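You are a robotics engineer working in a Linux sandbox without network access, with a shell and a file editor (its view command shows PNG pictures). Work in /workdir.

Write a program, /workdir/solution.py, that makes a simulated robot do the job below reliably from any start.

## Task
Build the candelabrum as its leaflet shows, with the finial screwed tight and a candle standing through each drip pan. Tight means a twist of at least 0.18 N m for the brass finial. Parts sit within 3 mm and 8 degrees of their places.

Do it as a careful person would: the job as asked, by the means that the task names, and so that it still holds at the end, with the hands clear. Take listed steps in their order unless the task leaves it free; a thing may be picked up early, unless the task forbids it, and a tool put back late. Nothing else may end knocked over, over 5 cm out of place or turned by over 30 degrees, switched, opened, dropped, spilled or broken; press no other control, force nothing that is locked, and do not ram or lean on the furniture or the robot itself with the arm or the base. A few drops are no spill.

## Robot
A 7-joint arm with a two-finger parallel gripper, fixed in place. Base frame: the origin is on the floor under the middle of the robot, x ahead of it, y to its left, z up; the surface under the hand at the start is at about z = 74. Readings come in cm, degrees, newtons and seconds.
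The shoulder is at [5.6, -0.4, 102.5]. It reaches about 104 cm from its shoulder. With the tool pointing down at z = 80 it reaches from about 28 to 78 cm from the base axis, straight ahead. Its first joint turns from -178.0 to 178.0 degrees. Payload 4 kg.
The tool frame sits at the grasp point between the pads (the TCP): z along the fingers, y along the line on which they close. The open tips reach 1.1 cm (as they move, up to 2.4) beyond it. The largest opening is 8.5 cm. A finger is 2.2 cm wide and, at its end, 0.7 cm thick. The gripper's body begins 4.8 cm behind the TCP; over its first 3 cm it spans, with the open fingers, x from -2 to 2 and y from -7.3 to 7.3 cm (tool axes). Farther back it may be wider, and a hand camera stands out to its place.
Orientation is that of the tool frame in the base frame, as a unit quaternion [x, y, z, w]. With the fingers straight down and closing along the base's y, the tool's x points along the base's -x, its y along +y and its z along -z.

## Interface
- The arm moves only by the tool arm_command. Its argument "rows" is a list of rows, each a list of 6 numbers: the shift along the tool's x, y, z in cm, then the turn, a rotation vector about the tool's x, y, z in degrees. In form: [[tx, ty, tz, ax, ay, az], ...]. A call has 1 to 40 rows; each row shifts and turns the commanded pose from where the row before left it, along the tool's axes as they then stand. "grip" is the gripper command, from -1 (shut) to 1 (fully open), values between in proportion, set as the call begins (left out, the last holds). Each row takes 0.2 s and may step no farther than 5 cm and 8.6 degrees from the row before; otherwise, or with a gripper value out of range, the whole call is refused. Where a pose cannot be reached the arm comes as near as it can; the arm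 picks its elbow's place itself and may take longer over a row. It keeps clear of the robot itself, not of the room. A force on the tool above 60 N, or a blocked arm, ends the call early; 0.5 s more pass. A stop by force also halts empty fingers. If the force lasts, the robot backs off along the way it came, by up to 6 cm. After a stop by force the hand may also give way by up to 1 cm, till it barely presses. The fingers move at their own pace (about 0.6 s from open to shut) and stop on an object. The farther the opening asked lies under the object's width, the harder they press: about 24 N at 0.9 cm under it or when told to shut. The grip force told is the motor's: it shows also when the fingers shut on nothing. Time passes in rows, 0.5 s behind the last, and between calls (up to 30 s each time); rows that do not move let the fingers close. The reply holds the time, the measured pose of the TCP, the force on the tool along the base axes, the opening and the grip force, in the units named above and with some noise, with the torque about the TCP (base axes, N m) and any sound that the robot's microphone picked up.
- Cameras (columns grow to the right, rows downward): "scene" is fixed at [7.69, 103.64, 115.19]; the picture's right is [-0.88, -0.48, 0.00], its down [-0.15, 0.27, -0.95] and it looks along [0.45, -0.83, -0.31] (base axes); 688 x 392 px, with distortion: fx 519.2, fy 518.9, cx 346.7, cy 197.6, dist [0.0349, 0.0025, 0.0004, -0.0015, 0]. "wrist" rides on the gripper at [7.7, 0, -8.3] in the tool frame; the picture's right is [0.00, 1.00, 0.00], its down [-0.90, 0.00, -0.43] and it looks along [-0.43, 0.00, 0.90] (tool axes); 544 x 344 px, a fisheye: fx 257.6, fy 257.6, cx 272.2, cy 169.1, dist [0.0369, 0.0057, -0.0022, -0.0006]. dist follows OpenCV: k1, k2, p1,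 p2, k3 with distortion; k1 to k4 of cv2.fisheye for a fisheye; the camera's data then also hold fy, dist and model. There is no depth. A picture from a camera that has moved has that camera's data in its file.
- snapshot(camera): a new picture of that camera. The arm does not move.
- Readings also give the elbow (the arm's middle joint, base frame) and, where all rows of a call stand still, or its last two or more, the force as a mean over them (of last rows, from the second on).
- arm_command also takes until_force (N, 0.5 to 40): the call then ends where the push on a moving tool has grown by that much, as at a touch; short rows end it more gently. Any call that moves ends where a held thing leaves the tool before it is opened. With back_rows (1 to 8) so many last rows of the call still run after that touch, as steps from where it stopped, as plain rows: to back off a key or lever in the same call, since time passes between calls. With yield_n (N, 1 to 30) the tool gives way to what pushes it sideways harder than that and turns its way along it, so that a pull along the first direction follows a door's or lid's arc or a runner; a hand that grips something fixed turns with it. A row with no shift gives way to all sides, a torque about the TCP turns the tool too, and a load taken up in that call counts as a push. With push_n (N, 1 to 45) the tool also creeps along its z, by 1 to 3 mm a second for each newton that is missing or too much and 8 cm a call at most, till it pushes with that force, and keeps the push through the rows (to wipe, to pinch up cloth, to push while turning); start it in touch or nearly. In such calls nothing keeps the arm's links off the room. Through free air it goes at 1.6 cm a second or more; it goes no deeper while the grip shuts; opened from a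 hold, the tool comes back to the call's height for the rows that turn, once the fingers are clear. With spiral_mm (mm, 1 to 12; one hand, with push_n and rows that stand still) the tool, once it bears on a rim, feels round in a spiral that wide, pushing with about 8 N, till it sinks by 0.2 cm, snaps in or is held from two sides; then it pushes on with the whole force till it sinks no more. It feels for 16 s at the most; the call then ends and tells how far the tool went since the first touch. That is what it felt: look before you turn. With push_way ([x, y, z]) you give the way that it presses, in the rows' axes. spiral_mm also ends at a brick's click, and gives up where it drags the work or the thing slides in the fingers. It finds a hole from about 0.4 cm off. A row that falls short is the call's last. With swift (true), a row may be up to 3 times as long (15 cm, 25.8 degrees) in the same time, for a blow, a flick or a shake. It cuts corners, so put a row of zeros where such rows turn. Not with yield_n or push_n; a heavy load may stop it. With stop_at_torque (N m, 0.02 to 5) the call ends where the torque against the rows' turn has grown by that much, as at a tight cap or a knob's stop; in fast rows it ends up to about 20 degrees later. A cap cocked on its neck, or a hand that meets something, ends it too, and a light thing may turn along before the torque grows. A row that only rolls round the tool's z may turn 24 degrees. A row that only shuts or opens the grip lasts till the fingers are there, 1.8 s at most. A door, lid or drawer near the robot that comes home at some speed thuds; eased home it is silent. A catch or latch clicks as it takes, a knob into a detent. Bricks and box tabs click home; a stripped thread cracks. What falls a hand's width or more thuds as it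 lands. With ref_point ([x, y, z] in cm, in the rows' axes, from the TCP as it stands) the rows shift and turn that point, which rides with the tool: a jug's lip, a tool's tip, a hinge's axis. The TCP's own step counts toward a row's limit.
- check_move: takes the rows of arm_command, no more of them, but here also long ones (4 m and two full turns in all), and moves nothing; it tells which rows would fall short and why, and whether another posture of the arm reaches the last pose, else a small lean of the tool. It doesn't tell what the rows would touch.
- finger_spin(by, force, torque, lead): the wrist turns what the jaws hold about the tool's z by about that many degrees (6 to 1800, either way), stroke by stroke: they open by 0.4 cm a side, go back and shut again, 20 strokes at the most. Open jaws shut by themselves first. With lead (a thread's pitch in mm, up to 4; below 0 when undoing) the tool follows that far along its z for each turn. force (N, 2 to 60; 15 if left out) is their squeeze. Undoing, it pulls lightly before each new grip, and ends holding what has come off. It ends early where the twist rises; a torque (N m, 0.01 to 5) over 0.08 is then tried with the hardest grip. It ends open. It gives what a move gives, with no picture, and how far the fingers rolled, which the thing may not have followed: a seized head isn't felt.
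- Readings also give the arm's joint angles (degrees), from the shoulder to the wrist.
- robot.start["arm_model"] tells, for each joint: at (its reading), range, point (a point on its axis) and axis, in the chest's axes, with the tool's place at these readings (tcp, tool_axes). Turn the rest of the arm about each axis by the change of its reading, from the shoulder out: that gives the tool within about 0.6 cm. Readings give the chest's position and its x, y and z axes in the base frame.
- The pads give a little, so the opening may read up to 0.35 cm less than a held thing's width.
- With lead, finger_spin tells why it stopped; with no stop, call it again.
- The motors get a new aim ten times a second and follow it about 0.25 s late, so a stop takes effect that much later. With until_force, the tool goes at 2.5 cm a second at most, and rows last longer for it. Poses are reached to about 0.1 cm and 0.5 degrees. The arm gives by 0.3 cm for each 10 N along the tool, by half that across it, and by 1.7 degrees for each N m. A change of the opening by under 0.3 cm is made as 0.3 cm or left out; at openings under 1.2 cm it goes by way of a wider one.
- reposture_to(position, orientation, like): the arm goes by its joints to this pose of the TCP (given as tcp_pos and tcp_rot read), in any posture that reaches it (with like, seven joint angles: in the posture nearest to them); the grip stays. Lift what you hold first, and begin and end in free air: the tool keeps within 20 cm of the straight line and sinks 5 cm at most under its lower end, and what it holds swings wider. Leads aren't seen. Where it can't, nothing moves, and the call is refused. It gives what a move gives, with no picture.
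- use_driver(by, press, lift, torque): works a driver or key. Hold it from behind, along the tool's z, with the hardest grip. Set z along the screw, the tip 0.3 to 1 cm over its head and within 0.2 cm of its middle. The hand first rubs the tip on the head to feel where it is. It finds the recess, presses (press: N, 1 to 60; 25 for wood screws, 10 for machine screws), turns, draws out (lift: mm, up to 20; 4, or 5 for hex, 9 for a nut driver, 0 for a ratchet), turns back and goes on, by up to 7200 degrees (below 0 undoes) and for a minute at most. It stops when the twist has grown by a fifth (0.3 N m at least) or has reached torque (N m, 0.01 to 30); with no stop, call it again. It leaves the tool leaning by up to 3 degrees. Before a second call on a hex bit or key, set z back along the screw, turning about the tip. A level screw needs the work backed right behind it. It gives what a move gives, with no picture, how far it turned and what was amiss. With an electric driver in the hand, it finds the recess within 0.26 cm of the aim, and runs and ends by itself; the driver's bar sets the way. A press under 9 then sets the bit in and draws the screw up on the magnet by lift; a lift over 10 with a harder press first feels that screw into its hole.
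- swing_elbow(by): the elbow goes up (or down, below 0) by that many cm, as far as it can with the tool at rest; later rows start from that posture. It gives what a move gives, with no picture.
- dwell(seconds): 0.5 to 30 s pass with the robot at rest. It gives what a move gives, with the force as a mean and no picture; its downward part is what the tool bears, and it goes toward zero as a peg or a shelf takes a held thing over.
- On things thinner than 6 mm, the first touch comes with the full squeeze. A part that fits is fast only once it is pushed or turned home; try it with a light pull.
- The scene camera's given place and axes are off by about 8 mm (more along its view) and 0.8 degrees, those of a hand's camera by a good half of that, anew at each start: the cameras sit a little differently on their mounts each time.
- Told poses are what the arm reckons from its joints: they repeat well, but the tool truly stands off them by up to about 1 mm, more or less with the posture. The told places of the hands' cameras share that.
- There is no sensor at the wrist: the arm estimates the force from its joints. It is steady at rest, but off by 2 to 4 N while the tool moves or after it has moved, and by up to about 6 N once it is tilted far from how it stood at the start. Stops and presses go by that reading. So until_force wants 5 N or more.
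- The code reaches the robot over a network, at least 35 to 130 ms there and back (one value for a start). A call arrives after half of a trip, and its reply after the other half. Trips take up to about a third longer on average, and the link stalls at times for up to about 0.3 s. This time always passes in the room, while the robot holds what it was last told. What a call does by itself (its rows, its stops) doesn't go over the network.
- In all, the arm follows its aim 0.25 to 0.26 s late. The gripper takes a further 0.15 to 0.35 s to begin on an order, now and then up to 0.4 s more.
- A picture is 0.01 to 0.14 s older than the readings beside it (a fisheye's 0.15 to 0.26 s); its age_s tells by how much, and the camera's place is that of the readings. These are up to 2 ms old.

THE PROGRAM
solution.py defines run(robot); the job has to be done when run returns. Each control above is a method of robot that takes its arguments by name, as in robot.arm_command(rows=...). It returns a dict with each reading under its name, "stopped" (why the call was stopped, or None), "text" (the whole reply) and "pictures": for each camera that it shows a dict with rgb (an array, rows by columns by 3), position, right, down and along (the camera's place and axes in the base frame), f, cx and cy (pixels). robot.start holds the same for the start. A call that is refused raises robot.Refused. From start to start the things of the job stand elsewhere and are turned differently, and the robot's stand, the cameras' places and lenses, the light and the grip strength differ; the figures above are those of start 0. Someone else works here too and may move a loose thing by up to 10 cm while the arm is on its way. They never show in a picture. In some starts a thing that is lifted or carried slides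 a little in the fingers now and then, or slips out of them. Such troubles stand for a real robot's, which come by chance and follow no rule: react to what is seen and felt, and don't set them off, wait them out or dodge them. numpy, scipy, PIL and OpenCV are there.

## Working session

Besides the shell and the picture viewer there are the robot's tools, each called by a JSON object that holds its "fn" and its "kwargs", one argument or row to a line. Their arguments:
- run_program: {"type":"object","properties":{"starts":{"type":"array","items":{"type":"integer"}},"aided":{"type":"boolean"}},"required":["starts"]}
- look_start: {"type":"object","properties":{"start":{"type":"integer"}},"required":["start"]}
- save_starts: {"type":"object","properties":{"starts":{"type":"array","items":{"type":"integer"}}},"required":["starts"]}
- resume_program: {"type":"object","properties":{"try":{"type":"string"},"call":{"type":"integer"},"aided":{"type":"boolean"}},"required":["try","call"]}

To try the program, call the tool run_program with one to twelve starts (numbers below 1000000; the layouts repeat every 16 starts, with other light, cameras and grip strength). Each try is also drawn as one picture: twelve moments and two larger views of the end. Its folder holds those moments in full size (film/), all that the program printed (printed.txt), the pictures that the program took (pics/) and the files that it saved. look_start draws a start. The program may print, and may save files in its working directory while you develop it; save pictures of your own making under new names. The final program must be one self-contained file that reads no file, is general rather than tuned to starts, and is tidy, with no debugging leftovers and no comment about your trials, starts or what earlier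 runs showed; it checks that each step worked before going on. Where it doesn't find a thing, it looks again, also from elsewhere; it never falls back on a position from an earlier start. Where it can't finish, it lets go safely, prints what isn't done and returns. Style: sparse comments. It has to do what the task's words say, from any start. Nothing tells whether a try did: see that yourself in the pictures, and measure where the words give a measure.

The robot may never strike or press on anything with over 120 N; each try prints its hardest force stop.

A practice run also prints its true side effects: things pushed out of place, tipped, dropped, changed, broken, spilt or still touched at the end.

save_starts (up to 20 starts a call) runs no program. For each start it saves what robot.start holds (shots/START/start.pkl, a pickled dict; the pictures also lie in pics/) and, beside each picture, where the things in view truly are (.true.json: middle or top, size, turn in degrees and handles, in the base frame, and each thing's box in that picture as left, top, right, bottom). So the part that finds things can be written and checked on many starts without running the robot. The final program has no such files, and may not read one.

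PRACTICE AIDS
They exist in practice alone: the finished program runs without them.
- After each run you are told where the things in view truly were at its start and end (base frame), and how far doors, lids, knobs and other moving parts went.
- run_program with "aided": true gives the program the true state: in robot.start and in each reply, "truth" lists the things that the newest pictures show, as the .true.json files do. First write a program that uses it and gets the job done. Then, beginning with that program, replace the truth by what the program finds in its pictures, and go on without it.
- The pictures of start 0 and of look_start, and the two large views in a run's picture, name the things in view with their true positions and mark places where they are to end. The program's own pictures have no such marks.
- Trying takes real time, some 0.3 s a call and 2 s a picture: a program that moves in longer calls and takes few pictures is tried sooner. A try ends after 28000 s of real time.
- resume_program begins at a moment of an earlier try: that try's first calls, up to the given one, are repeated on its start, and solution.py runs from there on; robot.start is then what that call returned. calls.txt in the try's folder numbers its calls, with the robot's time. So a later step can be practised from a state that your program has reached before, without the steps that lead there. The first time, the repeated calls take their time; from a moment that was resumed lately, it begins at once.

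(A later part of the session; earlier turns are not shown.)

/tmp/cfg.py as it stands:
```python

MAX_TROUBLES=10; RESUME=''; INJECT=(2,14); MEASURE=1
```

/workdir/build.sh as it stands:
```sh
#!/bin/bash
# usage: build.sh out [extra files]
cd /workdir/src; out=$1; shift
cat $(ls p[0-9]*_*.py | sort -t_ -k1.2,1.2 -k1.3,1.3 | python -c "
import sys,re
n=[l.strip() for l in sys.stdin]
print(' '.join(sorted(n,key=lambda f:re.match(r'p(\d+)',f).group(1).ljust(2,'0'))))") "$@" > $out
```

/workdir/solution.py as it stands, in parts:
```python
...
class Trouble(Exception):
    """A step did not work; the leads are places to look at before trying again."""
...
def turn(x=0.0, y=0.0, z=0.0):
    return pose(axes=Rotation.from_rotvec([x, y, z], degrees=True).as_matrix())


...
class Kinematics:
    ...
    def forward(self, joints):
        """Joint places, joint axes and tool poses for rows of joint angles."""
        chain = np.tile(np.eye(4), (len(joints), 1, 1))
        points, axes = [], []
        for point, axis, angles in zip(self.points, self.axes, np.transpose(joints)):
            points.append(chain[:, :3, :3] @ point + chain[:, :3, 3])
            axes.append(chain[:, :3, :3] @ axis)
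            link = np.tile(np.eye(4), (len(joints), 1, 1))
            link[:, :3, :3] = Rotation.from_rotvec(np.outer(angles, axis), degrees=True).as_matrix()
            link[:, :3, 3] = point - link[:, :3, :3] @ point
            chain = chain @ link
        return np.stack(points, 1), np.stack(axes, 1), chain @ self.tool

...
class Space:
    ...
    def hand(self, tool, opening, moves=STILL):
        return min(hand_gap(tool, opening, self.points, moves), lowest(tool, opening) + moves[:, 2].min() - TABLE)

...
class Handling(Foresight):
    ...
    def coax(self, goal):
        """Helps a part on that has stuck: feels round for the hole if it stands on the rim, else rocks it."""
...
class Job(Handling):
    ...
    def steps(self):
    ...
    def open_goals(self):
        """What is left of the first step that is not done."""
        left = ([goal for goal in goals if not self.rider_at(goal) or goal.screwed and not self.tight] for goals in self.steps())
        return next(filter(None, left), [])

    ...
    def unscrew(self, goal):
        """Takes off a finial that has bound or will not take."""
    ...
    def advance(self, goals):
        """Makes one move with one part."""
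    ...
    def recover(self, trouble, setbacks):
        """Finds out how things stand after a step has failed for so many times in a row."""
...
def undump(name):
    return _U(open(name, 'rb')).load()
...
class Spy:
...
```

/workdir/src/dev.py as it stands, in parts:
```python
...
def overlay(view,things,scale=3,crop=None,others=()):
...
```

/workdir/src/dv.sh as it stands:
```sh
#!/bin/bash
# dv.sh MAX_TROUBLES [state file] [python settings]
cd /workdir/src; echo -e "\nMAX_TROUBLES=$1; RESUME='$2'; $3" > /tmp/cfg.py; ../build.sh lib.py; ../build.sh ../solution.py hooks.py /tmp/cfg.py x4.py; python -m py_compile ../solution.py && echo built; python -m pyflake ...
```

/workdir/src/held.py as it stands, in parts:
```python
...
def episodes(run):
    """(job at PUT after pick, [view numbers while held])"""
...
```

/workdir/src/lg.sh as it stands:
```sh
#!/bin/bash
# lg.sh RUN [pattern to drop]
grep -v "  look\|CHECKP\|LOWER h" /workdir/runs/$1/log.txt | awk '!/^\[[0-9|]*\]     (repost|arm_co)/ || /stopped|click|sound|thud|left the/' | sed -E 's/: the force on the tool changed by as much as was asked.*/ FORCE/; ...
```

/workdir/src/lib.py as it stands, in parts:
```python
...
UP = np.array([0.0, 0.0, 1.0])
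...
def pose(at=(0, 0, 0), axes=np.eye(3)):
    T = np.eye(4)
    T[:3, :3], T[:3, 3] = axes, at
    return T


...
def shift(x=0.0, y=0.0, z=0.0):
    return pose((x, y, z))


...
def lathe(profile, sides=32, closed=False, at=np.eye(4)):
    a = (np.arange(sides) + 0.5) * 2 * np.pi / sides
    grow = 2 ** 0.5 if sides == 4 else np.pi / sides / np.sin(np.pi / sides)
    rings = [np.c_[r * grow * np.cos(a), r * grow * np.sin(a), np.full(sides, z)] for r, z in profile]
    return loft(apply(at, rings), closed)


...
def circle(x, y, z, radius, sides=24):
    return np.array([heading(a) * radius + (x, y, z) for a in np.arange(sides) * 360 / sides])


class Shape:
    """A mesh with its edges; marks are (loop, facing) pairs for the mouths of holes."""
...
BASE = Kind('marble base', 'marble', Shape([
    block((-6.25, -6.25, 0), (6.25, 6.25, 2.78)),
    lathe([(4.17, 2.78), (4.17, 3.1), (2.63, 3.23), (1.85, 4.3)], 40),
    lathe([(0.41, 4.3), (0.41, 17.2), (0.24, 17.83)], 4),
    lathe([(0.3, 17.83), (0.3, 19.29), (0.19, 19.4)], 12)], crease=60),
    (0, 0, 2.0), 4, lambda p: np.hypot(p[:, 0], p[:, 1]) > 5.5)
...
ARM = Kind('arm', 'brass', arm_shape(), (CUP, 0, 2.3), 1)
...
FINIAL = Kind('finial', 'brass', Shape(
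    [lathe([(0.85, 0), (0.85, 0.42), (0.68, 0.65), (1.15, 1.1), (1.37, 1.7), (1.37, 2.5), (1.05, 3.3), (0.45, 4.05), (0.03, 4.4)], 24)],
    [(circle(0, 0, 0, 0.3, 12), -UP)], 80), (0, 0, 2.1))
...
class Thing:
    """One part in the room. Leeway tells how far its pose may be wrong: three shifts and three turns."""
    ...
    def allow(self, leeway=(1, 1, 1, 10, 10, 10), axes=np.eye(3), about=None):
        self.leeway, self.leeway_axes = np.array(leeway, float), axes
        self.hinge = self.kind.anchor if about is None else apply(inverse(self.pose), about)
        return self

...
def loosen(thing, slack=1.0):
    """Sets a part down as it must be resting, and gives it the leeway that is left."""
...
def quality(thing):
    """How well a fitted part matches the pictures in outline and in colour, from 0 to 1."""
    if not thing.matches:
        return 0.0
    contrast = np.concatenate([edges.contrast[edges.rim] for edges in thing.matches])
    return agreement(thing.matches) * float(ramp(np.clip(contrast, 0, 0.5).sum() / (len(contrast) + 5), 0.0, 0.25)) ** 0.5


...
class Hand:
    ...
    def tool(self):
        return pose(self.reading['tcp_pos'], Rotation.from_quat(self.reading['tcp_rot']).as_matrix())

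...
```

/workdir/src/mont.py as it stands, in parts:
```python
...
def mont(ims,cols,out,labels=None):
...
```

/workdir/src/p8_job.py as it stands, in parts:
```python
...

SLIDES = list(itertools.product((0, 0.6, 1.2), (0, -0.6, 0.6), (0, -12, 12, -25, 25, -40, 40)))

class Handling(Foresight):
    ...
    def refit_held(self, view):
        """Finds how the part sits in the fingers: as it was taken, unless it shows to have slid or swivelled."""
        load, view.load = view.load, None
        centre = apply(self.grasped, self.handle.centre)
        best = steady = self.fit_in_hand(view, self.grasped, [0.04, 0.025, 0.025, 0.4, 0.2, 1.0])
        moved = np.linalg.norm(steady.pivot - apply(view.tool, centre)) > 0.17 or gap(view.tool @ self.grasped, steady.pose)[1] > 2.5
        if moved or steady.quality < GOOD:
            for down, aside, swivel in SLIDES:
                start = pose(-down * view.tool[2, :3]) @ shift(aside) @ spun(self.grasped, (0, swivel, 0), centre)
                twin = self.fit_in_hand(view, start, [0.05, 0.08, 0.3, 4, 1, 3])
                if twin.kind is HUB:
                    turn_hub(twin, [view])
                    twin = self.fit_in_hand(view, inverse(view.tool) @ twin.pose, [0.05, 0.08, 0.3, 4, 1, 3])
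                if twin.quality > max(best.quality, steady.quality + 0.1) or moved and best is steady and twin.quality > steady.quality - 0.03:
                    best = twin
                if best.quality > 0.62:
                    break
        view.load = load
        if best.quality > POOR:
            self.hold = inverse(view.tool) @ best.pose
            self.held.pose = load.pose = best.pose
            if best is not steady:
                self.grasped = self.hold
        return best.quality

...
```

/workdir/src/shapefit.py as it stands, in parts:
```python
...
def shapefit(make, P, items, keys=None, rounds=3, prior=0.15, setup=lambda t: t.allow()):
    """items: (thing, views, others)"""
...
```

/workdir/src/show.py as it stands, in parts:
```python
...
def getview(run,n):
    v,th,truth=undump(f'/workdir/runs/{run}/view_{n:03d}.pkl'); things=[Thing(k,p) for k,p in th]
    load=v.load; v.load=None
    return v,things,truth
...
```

```bash
cd /workdir/src; sed -i 's/if moved or steady.quality < GOOD:/if moved or steady.quality < 0.42:/; s/\[0.05, 0.08, 0.3, 4, 1, 3\]/[0.05, 0.08, 0.3, 1.5, 0.5, 3]/g; s/(0, -12, 12, -25, 25, -40, 40)/(0, -8, 8, -18, 18, -30, 30, -45, 45)/' p8_job.py; ./dv.sh 10 "" "INJECT=(2,14); MEASURE=1"; cat > /tmp/sf3.py <<'E'
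import sys; sys.path.insert(0,'/workdir/src'); import os; os.chdir('/workdir/src')
from sf2 import *
def G(ns):
    vs=[getview('013_start14',n) for n in ns]; return [v[0] for v in vs], vs[-1][1]
def fin(p):
    return Shape([lathe([(p['r0'],0),(p['r0'],p['z0']),(p['r1'],p['z1'])]+[(p[f'q{i}'],z) for i,z in enumerate((.95,1.3,1.7,2.1,2.5,2.9,3.3,3.7,4.05))]+[(0.03,p['top'])],24)],[(circle(0,0,0,.3,12),-UP)],80)
P=dict(r0=.85,z0=.42,r1=.68,z1=.65,top=4.4,**{f'q{i}':r for i,r in enumerate((1.0,1.23,1.36,1.39,1.35,1.22,1.03,.75,.45))})
items=[]
for ns in ((4,5),(9,10,11)):
    vs,th=G(ns); t=[x for x in th if x.kind is FINIAL][0]; t.mode='table'; items.append((t,vs,[o for o in th if o is not t]))
vs,th=G((14,15,16,17)); b=[x for x in th if x.kind is BASE][0]; t=Thing(FINIAL,b.pose@shift(z=18.25)); t.mode='rod'; items.append((t,vs,[o for o in th if o.kind is not FINIAL]))
for job,ns in episodes('013_start14')[:2]:
    for n in ns:
        v,th,_=getview('013_start14',n); t=Thing(FINIAL,v.tool@job.hold); t.mode='hand'; t.z=t.pose; items.append((t,[v],th[:-1]))
def su(t):
    if t.mode=='table': loosen(t,.3)
    elif t.mode=='rod': t.allow([.1,.1,.1,.3,.3,1])
    else: t.pose=t.z; t.allow([.04,.04,.04,1,1,1])
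P=shapefit(fin,P,items,setup=su,rounds=5,prior=.08)
for t,vs,o in items: print(t.mode,t.pose[:3,3]-(t.z[:3,3] if t.mode=='hand' else 0),'%.1f'%t.tilt,'%.2f'%quality(t))
mont([overlay(v,[t],6,470,o) for t,vs,o in items for v in vs[-2:]][:12],4,'/workdir/v/a.png')
E
python /tmp/sf3.py
```

```text
built
round 0 agree 0.621
round 1 agree 0.751
round 2 agree 0.773
round 3 agree 0.775
round 4 agree 0.771
{'r0': (0.91, 0.014), 'z0': (0.42, 0.08), 'r1': (0.72, 0.069), 'z1': (0.6, 0.064), 'top': (4.4, 0.08), 'q0': (1.02, 0.076), 'q1': (1.32, 0.011), 'q2': (1.39, 0.009), 'q3': (1.41, 0.007), 'q4': (1.39, 0.007), 'q5': (1.25, 0.013), 'q6': (1.1, 0.011), 'q7': (0.75, 0.08), 'q8': (0.45, 0.08)}
table [ 62.04 -24.44  75.35] 90.2 0.81
table [ 61.72 -19.73  74.  ] 0.0 0.82
rod [61.12 11.74 92.23] 0.3 0.59
hand [-0.04  0.05 -0.01] 0.2 0.76
hand [-0.04  0.05 -0.01] 0.7 0.77
hand [-0.03  0.03 -0.02] 2.2 0.77
hand [0.02 0.   0.02] 0.5 0.67
hand [-0.04  0.04  0.01] 0.3 0.59
```

```bash
cd /workdir/src; python - <<'E'
s=open('p2_parts.py').read()
s=s.replace("[lathe([(0.85, 0), (0.85, 0.42), (0.68, 0.65), (1.15, 1.1), (1.37, 1.7), (1.37, 2.5), (1.05, 3.3), (0.45, 4.05), (0.03, 4.4)], 24)],",
"[lathe([(0.9, 0), (0.9, 0.42), (0.72, 0.6), (1.05, 0.95), (1.31, 1.3), (1.4, 1.7), (1.4, 2.45), (1.09, 3.3), (0.45, 4.05), (0.03, 4.4)], 24)],")
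open('p2_parts.py','w').write(s)
E
./dv.sh 10 "" "INJECT=(2,14); MEASURE=1"; python -c "
from lib import *; print(FINIAL.rests, ARM.rests)"
free -m
```

```text
built
[ 0 90] [ 4 37 49]
               total        used        free      shared  buff/cache   available
Mem:            3987         390        3426          13         392        3597
Swap:              0           0           0
```

{"fn": "run_program", "kwargs": {
  "starts": [1,2,3,4,5,7,8,14],
  "aided": true
}}

```text
start 1: the program ran to its end; ended at 136 s after 73 calls; force stops 0; side effects: none; picture: runs/014_start1/film.png
truly, at the start (base frame, cm): marble base middle [62.9, 4.6, 83.7], turned 174.0 degrees; blue glass stem middle [69.4, -8.5, 77.3], turned 25.0 degrees; brass arm hub middle [60.8, -9.4, 75.6], turned 89.0 degrees; blue glass crown middle [45.3, 14.2, 76.0], turned -169.0 degrees; brass candle arm middle [57.3, 18.1, 75.1], turned -13.0 degrees; glass drip pan middle [31.3, -28.0, 75.0], turned -106.0 degrees; short yellow candle middle [53.7, 30.8, 80.7], turned -92.0 degrees; brass candle arm middle [54.0, 41.2, 77.3], turned -6.0 degrees; glass drip pan middle [63.9, -26.9, 75.0], turned -8.0 degrees; short yellow candle middle [59.7, 30.6, 80.7], turned -92.0 degrees; brass candle arm middle [46.0, 30.0, 76.7], turned -118.0 degrees; glass drip pan middle [49.2, -25.5, 75.0], turned 127.0 degrees; short yellow candle middle [65.7, 30.4, 80.7], turned -92.0 degrees; brass candle arm middle [85.5, 43.6, 75.1], turned -124.0 degrees; glass drip pan middle [62.8, -18.5, 75.0], turned 171.0 degrees; short yellow candle middle [71.7, 30.2, 80.7], turned -92.0 degrees
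truly, at the end (base frame, cm): marble base middle [62.9, 4.6, 83.7], turned 174.0 degrees; blue glass stem middle [62.9, 4.6, 81.7], turned 52.0 degrees; brass arm hub middle [60.8, -9.4, 75.6], turned 89.0 degrees; blue glass crown middle [45.3, 14.2, 76.0], turned -169.0 degrees; brass candle arm middle [57.3, 18.1, 75.1], turned -13.0 degrees; glass drip pan middle [31.3, -28.0, 75.0], turned -106.0 degrees; short yellow candle middle [53.7, 30.8, 80.7], turned -92.0 degrees; brass candle arm middle [54.0, 41.2, 77.3], turned -6.0 degrees; glass drip pan middle [63.9, -26.9, 75.0], turned -8.0 degrees; short yellow candle middle [59.7, 30.6, 80.7], turned -92.0 degrees; brass candle arm middle [46.0, 30.0, 76.7], turned -118.0 degrees; glass drip pan middle [49.2, -25.5, 75.0], turned 127.0 degrees; short yellow candle middle [65.7, 30.4, 80.7], turned -92.0 degrees; brass candle arm middle [85.5, 43.6, 75.1], turned -124.0 degrees; glass drip pan middle [62.8, -18.5, 75.0], turned 171.0 degrees; short yellow candle middle [71.7, 30.2, 80.7], turned -92.0 degrees
riders 0 troubles 0 cpu 16 rss 210

start 2: the program ran to its end; ended at 153 s after 78 calls; force stops 0; side effects: none; picture: runs/014_start2/film.png
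truly, at the start (base frame, cm): marble base middle [64.5, 1.8, 83.7], turned -175.0 degrees; blue glass stem middle [51.1, 5.6, 77.3], turned 33.0 degrees; brass arm hub middle [38.3, -13.9, 75.6], turned -10.0 degrees; blue glass crown middle [48.9, -18.8, 76.0], turned 79.0 degrees; brass candle arm middle [27.4, 35.9, 75.4], turned 169.0 degrees; glass drip pan middle [63.0, -14.7, 75.0], turned -92.0 degrees; short yellow candle middle [36.3, 25.3, 80.7], turned -79.0 degrees; brass candle arm middle [41.1, 31.3, 77.5], turned 8.0 degrees; glass drip pan middle [40.9, 5.0, 75.0], turned 32.0 degrees; short yellow candle middle [42.2, 26.4, 80.7], turned -79.0 degrees; brass candle arm middle [48.7, 47.9, 76.7], turned 5.0 degrees; glass drip pan middle [70.2, -31.1, 75.0], turned 90.0 degrees; short yellow candle middle [48.1, 27.5, 80.7], turned -79.0 degrees; brass candle arm middle [74.1, 36.7, 76.7], turned 66.0 degrees; glass drip pan middle [32.1, -23.9, 75.0], turned 25.0 degrees; short yellow candle middle [54.0, 28.5, 80.7], turned -79.0 degrees
truly, at the end (base frame, cm): marble base middle [64.5, 1.9, 83.7], turned -175.0 degrees; blue glass stem middle [64.5, 1.9, 81.7], turned -8.0 degrees; brass arm hub middle [38.3, -13.9, 75.6], turned -10.0 degrees; blue glass crown middle [48.9, -18.8, 76.0], turned 79.0 degrees; brass candle arm middle [27.4, 35.9, 75.4], turned 169.0 degrees; glass drip pan middle [63.0, -14.7, 75.0], turned -92.0 degrees; short yellow candle middle [36.3, 25.3, 80.7], turned -79.0 degrees; brass candle arm middle [41.1, 31.3, 77.5], turned 8.0 degrees; glass drip pan middle [40.9, 5.0, 75.0], turned 32.0 degrees; short yellow candle middle [42.2, 26.4, 80.7], turned -79.0 degrees; brass candle arm middle [48.7, 47.9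, 76.7], turned 5.0 degrees; glass drip pan middle [70.2, -31.1, 75.0], turned 90.0 degrees; short yellow candle middle [48.1, 27.5, 80.7], turned -79.0 degrees; brass candle arm middle [74.1, 36.7, 76.7], turned 66.0 degrees; glass drip pan middle [32.1, -23.9, 75.0], turned 25.0 degrees; short yellow candle middle [54.0, 28.5, 80.7], turned -79.0 degrees
riders 0 troubles 0 cpu 15 rss 206

start 3: the program ran to its end; ended at 146 s after 79 calls; force stops 0; side effects: none; picture: runs/014_start3/film.png
truly, at the start (base frame, cm): marble base middle [63.9, 23.3, 83.7], turned -2.0 degrees; blue glass stem middle [49.9, 23.1, 77.3], turned -128.0 degrees; brass arm hub middle [64.3, 5.8, 75.6], turned -119.0 degrees; blue glass crown middle [53.3, -6.4, 76.0], turned -12.0 degrees; brass candle arm middle [37.2, 60.2, 77.0], turned 122.0 degrees; glass drip pan middle [50.6, 12.7, 75.0], turned 33.0 degrees; short yellow candle middle [36.1, 43.6, 80.7], turned -113.0 degrees; brass candle arm middle [40.7, 47.9, 77.5], turned 154.0 degrees; glass drip pan middle [55.2, -15.9, 75.0], turned -151.0 degrees; short yellow candle middle [41.6, 41.3, 80.7], turned -113.0 degrees; brass candle arm middle [79.4, 46.2, 75.1], turned -128.0 degrees; glass drip pan middle [66.8, -18.8, 75.0], turned 49.0 degrees; short yellow candle middle [47.1, 39.0, 80.7], turned -113.0 degrees; brass candle arm middle [56.4, 45.8, 77.5], turned -95.0 degrees; glass drip pan middle [41.6, 3.0, 75.0], turned 63.0 degrees; short yellow candle middle [52.7, 36.7, 80.7], turned -113.0 degrees
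truly, at the end (base frame, cm): marble base middle [63.9, 23.3, 83.7], turned -2.0 degrees; blue glass stem middle [63.9, 23.3, 81.7], turned -153.0 degrees; brass arm hub middle [64.3, 5.8, 75.6], turned -119.0 degrees; blue glass crown middle [53.3, -6.4, 76.0], turned -12.0 degrees; brass candle arm middle [37.2, 60.2, 77.0], turned 122.0 degrees; glass drip pan middle [50.6, 12.7, 75.0], turned 33.0 degrees; short yellow candle middle [36.1, 43.6, 80.7], turned -113.0 degrees; brass candle arm middle [40.7, 47.9, 77.5], turned 154.0 degrees; glass drip pan middle [55.2, -15.9, 75.0], turned -151.0 degrees; short yellow candle middle [41.6, 41.3, 80.7], turned -113.0 degrees; brass candle arm middle [79.4, 46.2, 75.1], turned -128.0 degrees; glass drip pan middle [66.8, -18.8, 75.0], turned 49.0 degrees; short yellow candle middle [47.1, 39.0, 80.7], turned -113.0 degrees; brass candle arm middle [56.4, 45.8, 77.5], turned -95.0 degrees; glass drip pan middle [41.6, 3.0, 75.0], turned 63.0 degrees; short yellow candle middle [52.7, 36.7, 80.7], turned -113.0 degrees
riders 0 troubles 0 cpu 16 rss 209

start 4: the program ran to its end; ended at 153 s after 80 calls; force stops 0; side effects: none; picture: runs/014_start4/film.png
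truly, at the start (base frame, cm): marble base middle [41.7, 16.9, 83.7], turned -73.0 degrees; blue glass stem middle [64.7, -12.8, 77.3], turned 66.0 degrees; brass arm hub middle [53.8, -28.9, 75.6], turned 5.0 degrees; blue glass crown middle [62.4, 13.3, 76.0], turned -24.0 degrees; brass candle arm middle [36.8, 50.2, 76.6], turned -162.0 degrees; glass drip pan middle [28.0, -2.7, 75.0], turned -23.0 degrees; short yellow candle middle [39.4, 30.2, 80.7], turned -79.0 degrees; brass candle arm middle [57.9, 18.1, 75.1], turned 19.0 degrees; glass drip pan middle [57.1, 1.5, 75.0], turned 71.0 degrees; short yellow candle middle [45.3, 31.4, 80.7], turned -79.0 degrees; brass candle arm middle [31.8, 37.0, 75.4], turned -172.0 degrees; glass drip pan middle [50.5, -8.8, 75.0], turned 143.0 degrees; short yellow candle middle [51.2, 32.6, 80.7], turned -79.0 degrees; brass candle arm middle [53.4, 41.4, 77.5], turned -155.0 degrees; glass drip pan middle [63.9, -28.4, 75.0], turned -106.0 degrees; short yellow candle middle [57.1, 33.8, 80.7], turned -79.0 degrees
truly, at the end (base frame, cm): marble base middle [41.7, 16.9, 83.7], turned -73.0 degrees; blue glass stem middle [41.7, 16.8, 81.7], turned 30.0 degrees; brass arm hub middle [53.8, -28.9, 75.6], turned 5.0 degrees; blue glass crown middle [62.4, 13.3, 76.0], turned -24.0 degrees; brass candle arm middle [36.8, 50.2, 76.6], turned -162.0 degrees; glass drip pan middle [28.0, -2.7, 75.0], turned -23.0 degrees; short yellow candle middle [39.4, 30.2, 80.7], turned -79.0 degrees; brass candle arm middle [57.9, 18.1, 75.1], turned 19.0 degrees; glass drip pan middle [57.1, 1.5, 75.0], turned 71.0 degrees; short yellow candle middle [45.3, 31.4, 80.7], turned -79.0 degrees; brass candle arm middle [31.8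, 37.0, 75.4], turned -172.0 degrees; glass drip pan middle [50.5, -8.8, 75.0], turned 143.0 degrees; short yellow candle middle [51.2, 32.6, 80.7], turned -79.0 degrees; brass candle arm middle [53.4, 41.4, 77.5], turned -155.0 degrees; glass drip pan middle [63.9, -28.4, 75.0], turned -106.0 degrees; short yellow candle middle [57.1, 33.8, 80.7], turned -79.0 degrees
riders 0 troubles 0 cpu 15 rss 210

start 5: the program ran to its end; ended at 153 s after 84 calls; force stops 0; side effects: none; picture: runs/014_start5/film.png
truly, at the start (base frame, cm): marble base middle [65.4, -23.6, 83.7], turned 168.0 degrees; blue glass stem middle [34.7, -35.7, 77.3], turned 56.0 degrees; brass arm hub middle [28.4, -62.3, 75.6], turned -71.0 degrees; blue glass crown middle [49.6, -50.8, 76.0], turned 36.0 degrees; brass candle arm middle [43.6, 11.8, 75.1], turned -68.0 degrees; glass drip pan middle [69.9, -61.4, 75.0], turned 19.0 degrees; short yellow candle middle [49.8, -5.3, 80.7], turned -99.0 degrees; brass candle arm middle [53.4, -15.0, 75.1], turned 100.0 degrees; glass drip pan middle [53.7, -60.7, 75.0], turned 49.0 degrees; short yellow candle middle [55.7, -6.3, 80.7], turned -99.0 degrees; brass candle arm middle [39.9, -5.8, 75.1], turned -56.0 degrees; glass drip pan middle [57.8, -38.8, 75.0], turned -113.0 degrees; short yellow candle middle [61.6, -7.3, 80.7], turned -99.0 degrees; brass candle arm middle [69.4, -0.6, 77.5], turned 53.0 degrees; glass drip pan middle [68.3, -37.3, 75.0], turned -44.0 degrees; short yellow candle middle [67.6, -8.2, 80.7], turned -99.0 degrees
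truly, at the end (base frame, cm): marble base middle [65.4, -23.6, 83.7], turned 168.0 degrees; blue glass stem middle [65.5, -23.6, 81.7], turned 52.0 degrees; brass arm hub middle [28.4, -62.3, 75.6], turned -71.0 degrees; blue glass crown middle [49.6, -50.8, 76.0], turned 36.0 degrees; brass candle arm middle [43.6, 11.8, 75.1], turned -68.0 degrees; glass drip pan middle [69.9, -61.4, 75.0], turned 19.0 degrees; short yellow candle middle [49.8, -5.3, 80.7], turned -99.0 degrees; brass candle arm middle [53.4, -15.0, 75.1], turned 100.0 degrees; glass drip pan middle [53.7, -60.7, 75.0], turned 49.0 degrees; short yellow candle middle [55.7, -6.3, 80.7], turned -99.0 degrees; brass candle arm middle [39.9, -5.8, 75.1], turned -56.0 degrees; glass drip pan middle [57.8, -38.8, 75.0], turned -113.0 degrees; short yellow candle middle [61.6, -7.3, 80.7], turned -99.0 degrees; brass candle arm middle [69.4, -0.6, 77.5], turned 53.0 degrees; glass drip pan middle [68.3, -37.3, 75.0], turned -44.0 degrees; short yellow candle middle [67.6, -8.2, 80.7], turned -99.0 degrees
riders 0 troubles 0 cpu 18 rss 209

start 7: the program ran to its end; ended at 130 s after 73 calls; force stops 0; side effects: none; picture: runs/014_start7/film.png
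truly, at the start (base frame, cm): marble base middle [49.0, 42.5, 83.7], turned -135.0 degrees; blue glass stem middle [56.8, 27.8, 77.3], turned -132.0 degrees; brass arm hub middle [59.8, 9.8, 75.6], turned -14.0 degrees; blue glass crown middle [62.8, 38.0, 76.0], turned -46.0 degrees; brass candle arm middle [4.9, 58.9, 76.7], turned -63.0 degrees; glass drip pan middle [84.6, 27.3, 75.0], turned -175.0 degrees; short yellow candle middle [22.5, 54.4, 80.7], turned -31.0 degrees; brass candle arm middle [15.4, 65.7, 78.5], turned -31.0 degrees; glass drip pan middle [69.3, 32.1, 75.0], turned 34.0 degrees; short yellow candle middle [25.6, 59.5, 80.7], turned -31.0 degrees; brass candle arm middle [38.8, 52.1, 75.1], turned 108.0 degrees; glass drip pan middle [83.7, 48.9, 75.0], turned 169.0 degrees; short yellow candle middle [28.7, 64.7, 80.7], turned -31.0 degrees; brass candle arm middle [28.5, 41.2, 75.1], turned -6.0 degrees; glass drip pan middle [57.8, 52.1, 75.0], turned 160.0 degrees; short yellow candle middle [31.8, 69.8, 80.7], turned -31.0 degrees
truly, at the end (base frame, cm): marble base middle [49.0, 42.5, 83.7], turned -135.0 degrees; blue glass stem middle [48.9, 42.4, 81.7], turned -137.0 degrees; brass arm hub middle [59.8, 9.8, 75.6], turned -14.0 degrees; blue glass crown middle [62.8, 38.0, 76.0], turned -46.0 degrees; brass candle arm middle [4.9, 58.9, 76.7], turned -63.0 degrees; glass drip pan middle [84.6, 27.3, 75.0], turned -175.0 degrees; short yellow candle middle [22.5, 54.4, 80.7], turned -31.0 degrees; brass candle arm middle [15.4, 65.7, 78.5], turned -31.0 degrees; glass drip pan middle [69.3, 32.1, 75.0], turned 34.0 degrees; short yellow candle middle [25.6, 59.5, 80.7], turned -31.0 degrees; brass candle arm middle [38.8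, 52.1, 75.1], turned 108.0 degrees; glass drip pan middle [83.7, 48.9, 75.0], turned 169.0 degrees; short yellow candle middle [28.7, 64.7, 80.7], turned -31.0 degrees; brass candle arm middle [28.5, 41.2, 75.1], turned -6.0 degrees; glass drip pan middle [57.8, 52.1, 75.0], turned 160.0 degrees; short yellow candle middle [31.8, 69.8, 80.7], turned -31.0 degrees
riders 0 troubles 0 cpu 16 rss 207

start 8: the program ran to its end; ended at 165 s after 87 calls; force stops 0; side effects: none; picture: runs/014_start8/film.png
truly, at the start (base frame, cm): marble base middle [66.4, 14.6, 83.7], turned -15.0 degrees; blue glass stem middle [53.2, 1.5, 77.3], turned 92.0 degrees; brass arm hub middle [44.7, 3.6, 75.6], turned 140.0 degrees; blue glass crown middle [80.9, 3.5, 76.0], turned 62.0 degrees; brass candle arm middle [42.4, 37.5, 75.1], turned -13.0 degrees; glass drip pan middle [58.0, -21.4, 75.0], turned -172.0 degrees; short yellow candle middle [53.0, 29.8, 80.7], turned -85.0 degrees; brass candle arm middle [54.2, 39.7, 77.5], turned -91.0 degrees; glass drip pan middle [48.8, -16.5, 75.0], turned -37.0 degrees; short yellow candle middle [59.0, 30.2, 80.7], turned -85.0 degrees; brass candle arm middle [50.7, 28.3, 75.2], turned -74.0 degrees; glass drip pan middle [59.6, -8.6, 75.0], turned -81.0 degrees; short yellow candle middle [65.0, 30.7, 80.7], turned -85.0 degrees; brass candle arm middle [63.0, 39.6, 77.5], turned 28.0 degrees; glass drip pan middle [74.1, -17.4, 75.0], turned 14.0 degrees; short yellow candle middle [70.9, 31.2, 80.7], turned -85.0 degrees
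truly, at the end (base frame, cm): marble base middle [66.4, 14.6, 83.7], turned -15.0 degrees; blue glass stem middle [66.4, 14.7, 81.7], turned 137.0 degrees; brass arm hub middle [44.7, 3.6, 75.6], turned 140.0 degrees; blue glass crown middle [80.9, 3.5, 76.0], turned 62.0 degrees; brass candle arm middle [42.4, 37.5, 75.1], turned -13.0 degrees; glass drip pan middle [58.0, -21.4, 75.0], turned -172.0 degrees; short yellow candle middle [53.0, 29.8, 80.7], turned -85.0 degrees; brass candle arm middle [54.2, 39.7, 77.5], turned -91.0 degrees; glass drip pan middle [48.8, -16.5, 75.0], turned -37.0 degrees; short yellow candle middle [59.0, 30.2, 80.7], turned -85.0 degrees; brass candle arm middle [50.7, 28.3, 75.2], turned -74.0 degrees; glass drip pan middle [59.6, -8.6, 75.0], turned -81.0 degrees; short yellow candle middle [65.0, 30.7, 80.7], turned -85.0 degrees; brass candle arm middle [63.0, 39.6, 77.5], turned 28.0 degrees; glass drip pan middle [74.1, -17.4, 75.0], turned 14.0 degrees; short yellow candle middle [70.9, 31.2, 80.7], turned -85.0 degrees
riders 0 troubles 0 cpu 19 rss 208

start 14: the program ran to its end; ended at 168 s after 90 calls; force stops 0; side effects: none; picture: runs/014_start14/film.png
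truly, at the start (base frame, cm): marble base middle [61.2, 11.8, 83.7], turned -93.0 degrees; blue glass stem middle [42.7, 17.3, 77.3], turned 86.0 degrees; brass arm hub middle [58.7, -13.8, 75.6], turned -105.0 degrees; blue glass crown middle [46.0, 4.8, 76.0], turned 160.0 degrees; brass candle arm middle [50.6, 53.4, 75.5], turned -14.0 degrees; glass drip pan middle [65.8, -4.1, 75.0], turned 126.0 degrees; short yellow candle middle [52.2, 41.0, 80.7], turned -107.0 degrees; brass candle arm middle [63.0, 45.1, 77.5], turned 149.0 degrees; glass drip pan middle [56.7, -4.6, 75.0], turned -167.0 degrees; short yellow candle middle [57.9, 39.3, 80.7], turned -107.0 degrees; brass candle arm middle [58.5, 28.2, 76.7], turned -78.0 degrees; glass drip pan middle [81.0, -21.8, 75.0], turned 134.0 degrees; short yellow candle middle [63.7, 37.6, 80.7], turned -107.0 degrees; brass candle arm middle [74.0, 20.0, 76.7], turned -75.0 degrees; glass drip pan middle [73.3, 5.8, 75.0], turned 140.0 degrees; short yellow candle middle [69.4, 35.9, 80.7], turned -107.0 degrees
truly, at the end (base frame, cm): marble base middle [61.2, 11.8, 83.7], turned -93.0 degrees; blue glass stem middle [61.2, 11.8, 81.7], turned 94.0 degrees; brass arm hub middle [58.7, -13.8, 75.6], turned -105.0 degrees; blue glass crown middle [46.0, 4.8, 76.0], turned 160.0 degrees; brass candle arm middle [50.6, 53.4, 75.5], turned -14.0 degrees; glass drip pan middle [65.8, -4.1, 75.0], turned 126.0 degrees; short yellow candle middle [52.2, 41.0, 80.7], turned -107.0 degrees; brass candle arm middle [63.0, 45.1, 77.5], turned 149.0 degrees; glass drip pan middle [56.7, -4.6, 75.0], turned -167.0 degrees; short yellow candle middle [57.9, 39.3, 80.7], turned -107.0 degrees; brass candle arm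 middle [58.5, 28.2, 76.7], turned -78.0 degrees; glass drip pan middle [81.0, -21.8, 75.0], turned 134.0 degrees; short yellow candle middle [63.7, 37.6, 80.7], turned -107.0 degrees; brass candle arm middle [74.0, 20.0, 76.7], turned -75.0 degrees; glass drip pan middle [73.3, 5.8, 75.0], turned 140.0 degrees; short yellow candle middle [69.4, 35.9, 80.7], turned -107.0 degrees
riders 0 troubles 0 cpu 16 rss 207
```

```bash
cd /workdir/src; W=300 ./lg.sh 014_start1 | tail -22; W=420 ./lg.sh 014_start2 | grep -v "^ " | tail -22 | head -18;  W=420 ./lg.sh 014_start14 | grep -A3 "COAX$"
```

```text
 job.build()
 ~~~~~~~~~^^
 File "solution.py", line 2154, in build
 self.advance(self.open_goals())
 ~~~~~~~~~~~~^^^^^^^^^^^^^^^^^^^
 File "solution.py", line 2294, in g
 f(self, *a, **k); return g0(self, *a, **k)
 ~~^^^^^^^^^^^^^^^
 File "solution.py", line 2113, in advance
 elif not self.seated(goal, [view]):
 ~~~~~~~~~~~^^^^^^^^^^^^^^
 File "solution.py", line 2289, in g
 r = g0(self, *a, **k); f(self, r, *a, **k); return r
 File "solution.py", line 2028, in seated
 height = self.seen_at(goal, views)
 File "solution.py", line 2289, in g
 r = g0(self, *a, **k); f(self, r, *a, **k); return r
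 File "solution.py", line 2021, in seen_at
 part = parts[parts[1].quality > parts[0].quality + 0.1]
 ~~~~~^^^^^^^^^^^^^^^^^^^^^^^^^^^^^^^^^^^^^^^^^^^
TypeError: list indices must be integers or slices, not numpy.bool

[0|1] TROUBLE nothing has been seen yet []
[0|1] SURVEY 0
[43|13] STOCK lacking []
[43|14] PLAN stem at [51.08 5.66 77.89] tilt 0 cost 1.6 (pick lean 50 roll 0, o1.6, b5) -> GOAL
[59|15] PICKED moved [ 0.04 -0.07 0.01] open 4.96
[59|15] PUT stem [64.55 1.9 78.39] lean 50
[59|15] INJECT (array([-0.02, 0.3 , 0. ]), array([0., 0., 0.]))
[63|15] held q 0.74 d [0.01 0.06 0.01] [0.08 0.1 0.01] tilt 0.2 true 0 [-0.08 0.01 0.08]
[63|15] sight base [64.57 1.9 74. ] yaw 5.0 q 0.75 goal [64.57 1.9 78.4 ]
[69|15] arm_co {'rows': 28, 'until_force': 9} t134 [64.38 1.28 85.43] F [-1.2 -0.8 0.5] M [-0.35 -0.27 -0.17] o 4.96 g 33.5 stopped in row 27 FORCE
[70|15] arm_co {'rows': 10, 'until_force': 7} t137 [64.37 1.29 84.15] F [-0.2 -2.7 -0.8] M [-0.29 -0.34 -0.29] o 4.96 g 33.6 stopped in row 10 FORCE
[70|15] LOWERED h 1.05
[70|15] COAX
[71|15] COAXED h -0.01
[72|15] arm_co {'rows': 10, 'until_force': 7} t148 [64.38 1.29 83.09] F [-1.5 -0.8 2.2] M [-0.54 -0.39 -0.45] o 4.96 g 34.2 stopped in row 7 FORCE
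[72|15] LOWERED h -0.01
[74|15] held q 0.74 d [-0.01 0.05 -0. ] [0.07 0.27 0.06] tilt 0.2 true 0 [-0.08 -0.03 0.08]
[78|15] Traceback (most recent call last):
[80|15] COAX
[81|15] COAXED h 8.61
[82|15] arm_co {'rows': 20, 'until_force': 9} t157 [61.07 12.33 84.53] F [ 2.2 0.4 -3.9] M [-0.2 0.27 -0.26] o 4.93 g 22.5 stopped in row 20 FORCE
[84|15] arm_co {'rows': 24, 'until_force': 7} t163 [61.06 12.34 83.11] F [ 2.3 -0.4 0.1] M [ 0.14 0.24 -0.16] o 4.93 g 23.5 stopped in row 19 FORCE
```

```bash
cd /workdir/src; sed -i 's/part = parts\[parts\[1\].quality > parts\[0\].quality + 0.1\]/part = parts[1] if parts[1].quality > parts[0].quality + 0.1 else parts[0]/' p8_job.py; for s in 1 3 4 5 7 8 14; do echo == $s; sed -n '/PUT/,/Traceback/p' ../runs/014_start$s/log.txt | grep "until_force\|LOWERED\|COAX\|push_n\|held\|TROUBLE" | sed -E 's/: the force on the tool changed by as much as was asked.*/ FORCE/; s/  +/ /g; s/M \[[^]]*\]//; s/.push_way.: \[[^]]*\]//' | cut -c1-200; done
```

```text
== 1
[60|15] held q 0.78 d [ 0. 0.04 -0.01] [0.01 0.09 0.04] tilt 0.3 true 0 [ 0. -0. 0.08]
[65|15] arm_co {'rows': 37, 'until_force': 7} t119 [62.31 4.38 95.25] F [ 1.8 1.3 -2.2]  o 4.96 g 32.8 
[66|15] arm_co {'rows': 28, 'until_force': 9} t126 [62.33 4.36 84.26] F [-0.5 -0.5 -3.4]  o 4.96 g 32.8 
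[67|15] arm_co {'rows': 24, 'until_force': 7} t131 [62.33 4.36 83.15] F [ 1. 0.6 -0.9]  o 4.96 g 33.3 stopped in row 22 FORCE
[67|15] LOWERED h 0.00
[69|15] held q 0.76 d [-0. 0.04 -0.01] [0.01 0.09 0.04] tilt 0.2 true 0 [0.04 0.03 0.07]
== 3
[63|15] held q 0.78 d [0.02 0.06 0. ] [0.1 0.17 0.02] tilt 0.1 true 0 [-0.04 -0.04 0.11]
[66|16] held q 0.77 d [0.02 0.06 0. ] [ 0.13 0.17 -0.02] tilt 0.3 true 0 [-0.05 -0.04 0.14]
[71|16] arm_co {'rows': 36, 'until_force': 7} t130 [63.96 22.77 95.33] F [-1.7 0.7 -1.9]  o 4.8 g 30.6 
[72|16] arm_co {'rows': 28, 'until_force': 9} t136 [64.01 22.77 83.97] F [-1. 3.8 -1.2]  o 4.8 g 30.6 
[73|16] arm_co {'rows': 21, 'until_force': 7} t140 [63.99 22.75 83.12] F [-0.2 4.2 -0.6]  o 4.8 g 30.9 stopped in row 18 FORCE
[73|16] LOWERED h -0.02
[75|16] held q 0.72 d [ 0.01 0.06 -0. ] [ 0.16 0.18 -0.04] tilt 0.2 true 0 [0.02 0.03 0.07]
== 4
[65|15] held q 0.76 d [ 0.01 0.09 -0.02] [0.05 0.37 0.07] tilt 0.3 true 0 [0.09 0.02 0.04]
[70|15] arm_co {'rows': 36, 'until_force': 7} t130 [41.42 17.35 95.22] F [-0.7 0.4 -1.7]  o 4.96 g 21.2 
[71|15] arm_co {'rows': 28, 'until_force': 9} t136 [41.42 17.39 86.53] F [-4.4 0.5 -4.6]  o 4.96 g 22.4 stopped in row 24 FORCE
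[72|15] arm_co {'rows': 17, 'until_force': 7} t137 [41.42 17.38 86.23] F [-4.1 1.1 -3.1]  o 4.96 g 21.7 stopped in row 4 FORCE
[72|15] LOWERED h 3.19
[72|15] COAX
[73|15] arm_co {'rows': 40, 'push_n': 7, } t146 [41.44 17.36 82.99] F [-5.2 0.6 4.8]  o 4.96 g 21.9 
[73|15] COAXED h -0.05
[74|15] arm_co {'rows': 10, 'until_force': 7} t147 [41.44 17.37 82.98] F [-2.7 0. 0.7]  o 4.96 g 21.9 stopped in row 5 FORCE
[74|15] LOWERED h -0.06
[76|15] held q 0.75 d [-0.01 0.09 -0.04] [0.15 0.48 0. ] tilt 0.5 true 0 [ 0. -0.04 0.12]
== 5
[71|18] held q 0.70 d [0.05 0.01 0.01] [-0.05 0.11 -0.01] tilt 0.1 true 0 [-0.04 -0.02 0.08]
[76|18] arm_co {'rows': 36, 'until_force': 7} t138 [ 65.25 -23.97 95.34] F [ 0.4 0.3 -2.4]  o 4.87 g 44.1 
[77|18] arm_co {'rows': 29, 'until_force': 9} t144 [ 65.22 -24.07 84.01] F [-0.5 2.6 -2.3]  o 4.87 g 43.7 
[78|18] arm_co {'rows': 22, 'until_force': 7} t148 [ 65.25 -24.08 83.14] F [-1.1 3.3 -2. ]  o 4.87 g 43.4 stopped in row 18 FORCE
[78|18] LOWERED h 0.05
[80|18] held q 0.67 d [ 0.02 -0. 0.01] [-0.01 0.1 -0.01] tilt 0.2 true 0 [0. 0.01 0.06]
== 7
[60|15] held q 0.78 d [0.03 0.04 0.01] [0.05 0.03 0. ] tilt 0.2 true 0 [ 0. -0.03 0.11]
[65|15] arm_co {'rows': 36, 'until_force': 7} t114 [49.26 41.83 95.02] F [-0.6 6.3 1.2]  o 4.82 g 32.8 
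[66|15] arm_co {'rows': 28, 'until_force': 9} t120 [49.24 41.87 84.19] F [0.9 7.9 1.3]  o 4.82 g 32.1 
[67|15] arm_co {'rows': 25, 'until_force': 7} t125 [49.26 41.86 83. ] F [-1.2 1.5 1.7]  o 4.82 g 32.4 stopped in row 20 FORCE
[67|15] LOWERED h -0.01
[69|15] held q 0.75 d [0.02 0.04 0.02] [ 0.03 -0.03 0.01] tilt 0.1 true 0 [-0.05 -0.04 0.09]
== 8
[74|19] held q 0.76 d [-0. 0.07 -0.02] [0.04 0.46 0.06] tilt 0.5 true 0 [ 0. -0.06 0.15]
[79|19] arm_co {'rows': 35, 'until_force': 7} t149 [66.21 15.15 95.39] F [ 2.4 1.8 -0.6]  o 4.88 g 43.4 
[80|19] arm_co {'rows': 29, 'until_force': 9} t155 [66.18 15.14 84.25] F [1.1 0.6 0.9]  o 4.88 g 43.5 
[81|19] arm_co {'rows': 25, 'until_force': 7} t160 [66.17 15.17 83.1 ] F [ 0.8 -0.4 1.7]  o 4.88 g 43.5 stopped in row 22 FORCE
[81|19] LOWERED h -0.01
[83|19] held q 0.72 d [-0.01 0.07 -0.02] [0.07 0.38 0.04] tilt 0.3 true 0 [ 0.07 -0.07 0.14]
== 14
[63|15] held q 0.79 d [-0. 0.03 -0.01] [-0.02 0.31 0.08] tilt 0.2 true 0 [-0.04 -0.05 0.09]
[68|15] arm_co {'rows': 35, 'until_force': 7} t126 [61.34 12.05 98.1 ] F [ 2.3 -0.1 -0.4]  o 4.93 g 22.7 stopped in row 10 FORCE
[68|15] LOWERED h 15.02
[70|15] held q 0.81 d [-0. 0.02 -0.01] [0.03 0.3 0.07] tilt 0.4 true 0 [-0.03 -0.07 0.02]
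[75|15] held q 0.79 d [-0. 0.02 -0.01] [-0.03 0.3 0.09] tilt 0.4 true 1 [-0.02 0.03 0.09]
[80|15] arm_co {'rows': 36, 'until_force': 7} t144 [61.21 12.06 96.53] F [ 1.7 -1.1 -0.5]  o 4.93 g 23.0 stopped in row 28 FORCE
[80|15] LOWERED h 13.45
[80|15] COAX
[81|15] arm_co {'rows': 40, 'push_n': 7, } t153 [61.05 12.3 91.7 ] F [-1.6 4. 0.2]  o 4.93 g 22.6 
[81|15] COAXED h 8.61
[82|15] arm_co {'rows': 20, 'until_force': 9} t157 [61.07 12.33 84.53] F [ 2.2 0.4 -3.9]  o 4.93 g 22.5 stopped in row 20 FORCE
[83|15] arm_co {'rows': 3, 'until_force': 7} t159 [61.09 12.34 84.13] F [ 1.6 0.3 -3.4]  o 4.93 g 22.8 
[84|15] arm_co {'rows': 24, 'until_force': 7} t163 [61.06 12.34 83.11] F [ 2.3 -0.4 0.1]  o 4.93 g 23.5 stopped in row 19 FORCE
[84|15] LOWERED h 0.02
[86|15] held q 0.75 d [-0.02 0.02 -0.02] [0.07 0.41 0.05] tilt 0.6 true 1 [0.03 0.02 0.07]
```

```bash
cd /workdir/src; ./dv.sh 10 "" "INJECT=(2,14); MEASURE=1"; ls ../runs/013_start14/state* | xargs -n1 basename | tr '\n' ' '; cat > smoke.py <<'E'
import sys,os; sys.path.insert(0,'/workdir/src'); os.makedirs('/tmp/sm',exist_ok=True); os.chdir('/tmp/sm')
exec(compile(open('/workdir/solution.py').read(),'sol','exec'))
R='/workdir/runs/013_start14'
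class Fake:
    class Refused(Exception): pass
    def __init__(s,job,views): s.job,s.views=job,views; s.r=dict(job.hand.reading,stopped=None); s.start=s.r; s.n=0
    def set(s,T): s.r=dict(s.r,tcp_pos=T[:3,3],tcp_rot=Rotation.from_matrix(T[:3,:3]).as_quat(),stopped=None)
    def arm_command(s,rows,grip=None,**k):
        T=pose(s.r['tcp_pos'],Rotation.from_quat(s.r['tcp_rot']).as_matrix())
        for r in rows:
            assert np.linalg.norm(r[:3])<5 and np.linalg.norm(r[3:])<8.6
            T=T@shift(*r[:3])@turn(*r[3:])
        s.set(T)
        if grip is not None: s.r.update(opening=max((grip+1)*4.25,2.76),grasp_force=20*(grip<-.5))
        return s.r
    def reposture_to(s,position,orientation,like): s.r=dict(s.r,tcp_pos=position,tcp_rot=orientation,**{'joint angles':like}); return s.r
    def dwell(s,seconds): return dict(s.r,stopped=None)
    def finger_spin(s,**k): s.r=dict(s.r,opening=4.2,grasp_force=0); return dict(s.r,stopped='the twist at the wrist rose to the torque asked for')
def setup(n,views):
    job,_=undump(f'{R}/state_{n}.pkl'); job.grasped=job.hold
    for v in job.bench.views: v.lens,v.wood=job.hand.lens,job.hand.wood
    f=Fake(job,views); job.hand.robot=Spy(f); it=itertools.cycle(views)
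    def look():
        v=undump(f'{R}/view_{next(it):03d}.pkl')[0]; v.load=None; return v
    job.hand.look=look; return job
def attempt(name,f):
    try: print(name,f())
    except Trouble as t: print(name,'Trouble',t)
j=setup(378,[12,12,13,14,14,14]); attempt('advance',lambda:j.advance(j.open_goals())); print(j.tight,len(j.base.riders))
j.tight=False; attempt('advance2',lambda:j.advance(j.open_goals()))
attempt('unscrew',lambda:j.unscrew(j.open_goals()[0] if j.open_goals() else list(j.steps())[4][0]))
attempt('retire',j.retire)
j=setup(407,[15,16,17]); attempt('inspect',j.inspect); attempt('recover',lambda:j.recover(Trouble('x',[j.base.centre]),1))
j=setup(585,[52,53,54]); j.tight=True; attempt('coax',lambda:j.coax(j.open_goals()[0])); attempt('candle',lambda:j.advance(j.open_goals()))
E
python smoke.py; grep "seen\|SEATED\|TORQ" /tmp/sm/log.txt | cut -c1-150 | head -40
```

```text
built
state_310.pkl state_327.pkl state_341.pkl state_361.pkl state_378.pkl state_407.pkl state_442.pkl state_455.pkl state_473.pkl state_489.pkl state_507.pkl state_521.pkl state_539.pkl state_553.pkl state_571.pkl state_585.pkl state_628.pkl state_671.pkl Traceback (most recent call last):
  File "/workdir/src/smoke.py", line 29, in <module>
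    j=setup(378,[12,12,13,14,14,14]); attempt('advance',lambda:j.advance(j.open_goals())); print(j.tight,len(j.base.riders))
                                      ~~~~~~~^^^^^^^^^^^^^^^^^^^^^^^^^^^^^^^^^^^^^^^^^^^^
  File "/workdir/src/smoke.py", line 27, in attempt
    try: print(name,f())
                    ~^^
  File "/workdir/src/smoke.py", line 29, in <lambda>
    j=setup(378,[12,12,13,14,14,14]); attempt('advance',lambda:j.advance(j.open_goals())); print(j.tight,len(j.base.riders))
                                                               ~~~~~~~~~^^^^^^^^^^^^^^^^
  File "sol", line 2294, in g
  File "sol", line 2304, in <lambda>
  File "sol", line 2267, in checkpoint
  File "sol", line 2209, in dump
AttributeError: Can't get local object 'setup.<locals>.look'
```

```bash
cd /workdir/src; sed -i "s/^R='/checkpoint=lambda *a: None\nR='/" smoke.py; python smoke.py 2>&1 | tail -20; grep "seen\|SEATED\|TORQ" /tmp/sm/log.txt | cut -c1-150 | head -40
```

```text
advance None
True 8
advance2 Trouble the finial does not show on the rod
unscrew Trouble the finial does not screw down
retire None
inspect Trouble the finished piece does not look right
recover None
coax None
candle Trouble the candle does not sit right
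[8|1]   seen finial 0.68 (q 0.20 off [0.02 0.   0.03] tilt 0.1) (q 0.55 off [0.01 0.01 0.68] tilt 0.2)
[9|2]   seen finial -0.01 (q 0.64 off [-0.   -0.06 -0.01] tilt 0.2) (q 0.13 off [-0.01 -0.02  0.7 ] tilt 0.1)
[9|2]   seen finial -0.01 (q 0.65 off [-0.   -0.06 -0.01] tilt 0.2) (q 0.52 off [ 0.08 -0.13  0.36] tilt 0.8)
[9|2] SEATED finial
[32|2] TORQUES [0. 0. 0. 0. 0. 0. 0. 0.]
[37|2]   seen finial 0.01 (q 0.68 off [ 0.   -0.03  0.01] tilt 0.1) (q 0.53 off [ 0.09 -0.11  0.38] tilt 0.8)
[40|3]   seen finial 0.01 (q 0.68 off [ 0.   -0.03  0.01] tilt 0.1) (q 0.53 off [ 0.09 -0.11  0.38] tilt 0.8)
[41|3]   seen finial None (q 0.00 off [ 0.01  0.01 -0.02] tilt 0.1) (q 0.00 off [-0.02  0.02  0.67] tilt 0.3)
[78|15]   seen drip pan None (q 0.03 off [-0.02  0.01 -0.  ] tilt 1.3) (q 0.03 off [ 0.02 -0.01  0.71] tilt 1.0)
[78|15] NOT SEATED drip pan
[78|16]   seen drip pan None (q 0.05 off [ 0.01 -0.04  0.04] tilt 1.1) (q 0.08 off [-0.03  0.01  0.67] tilt 1.0)
[78|16] NOT SEATED drip pan
[78|16]   seen drip pan None (q 0.00 off [-0.01  0.01  0.05] tilt 1.9) (q 0.00 off [ 0.01 -0.    0.66] tilt 1.9)
[78|16] NOT SEATED drip pan
[78|17]   seen drip pan None (q 0.04 off [ 0.02  0.01 -0.01] tilt 0.9) (q 0.02 off [0.01 0.01 0.7 ] tilt 1.0)
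[78|17] NOT SEATED drip pan
[78|18]   seen candle None (q 0.09 off [ 0.02  0.01 -0.01] tilt 1.2) (q 0.10 off [0.04 0.01 0.66] tilt 1.0)
[78|18] NOT SEATED candle
[78|18]   seen candle None (q 0.13 off [-0.01 -0.05 -0.01] tilt 1.6) (q 0.12 off [-0.01 -0.05  0.65] tilt 1.6)
[78|18] NOT SEATED candle
[78|19]   seen candle None (q 0.19 off [-0.02 -0.02 -0.03] tilt 1.4) (q 0.19 off [-0.02 -0.01  0.73] tilt 1.7)
[78|19] NOT SEATED candle
[78|20]   seen candle None (q 0.07 off [-0.   -0.01 -0.  ] tilt 1.1) (q 0.07 off [-0.  -0.   0.7] tilt 1.1)
[78|20] NOT SEATED candle
[83|21]   seen finial 0.02 (q 0.54 off [-0.02 -0.04  0.02] tilt 0.2) (q 0.42 off [-0.02 -0.05  0.17] tilt 0.2)
[83|21] SEATED finial
[94|23]   seen candle None (q 0.00 off [0. 0. 0.] tilt 2.0) (q 0.00 off [0.  0.  0.7] tilt 2.0)
[94|23] NOT SEATED candle
```

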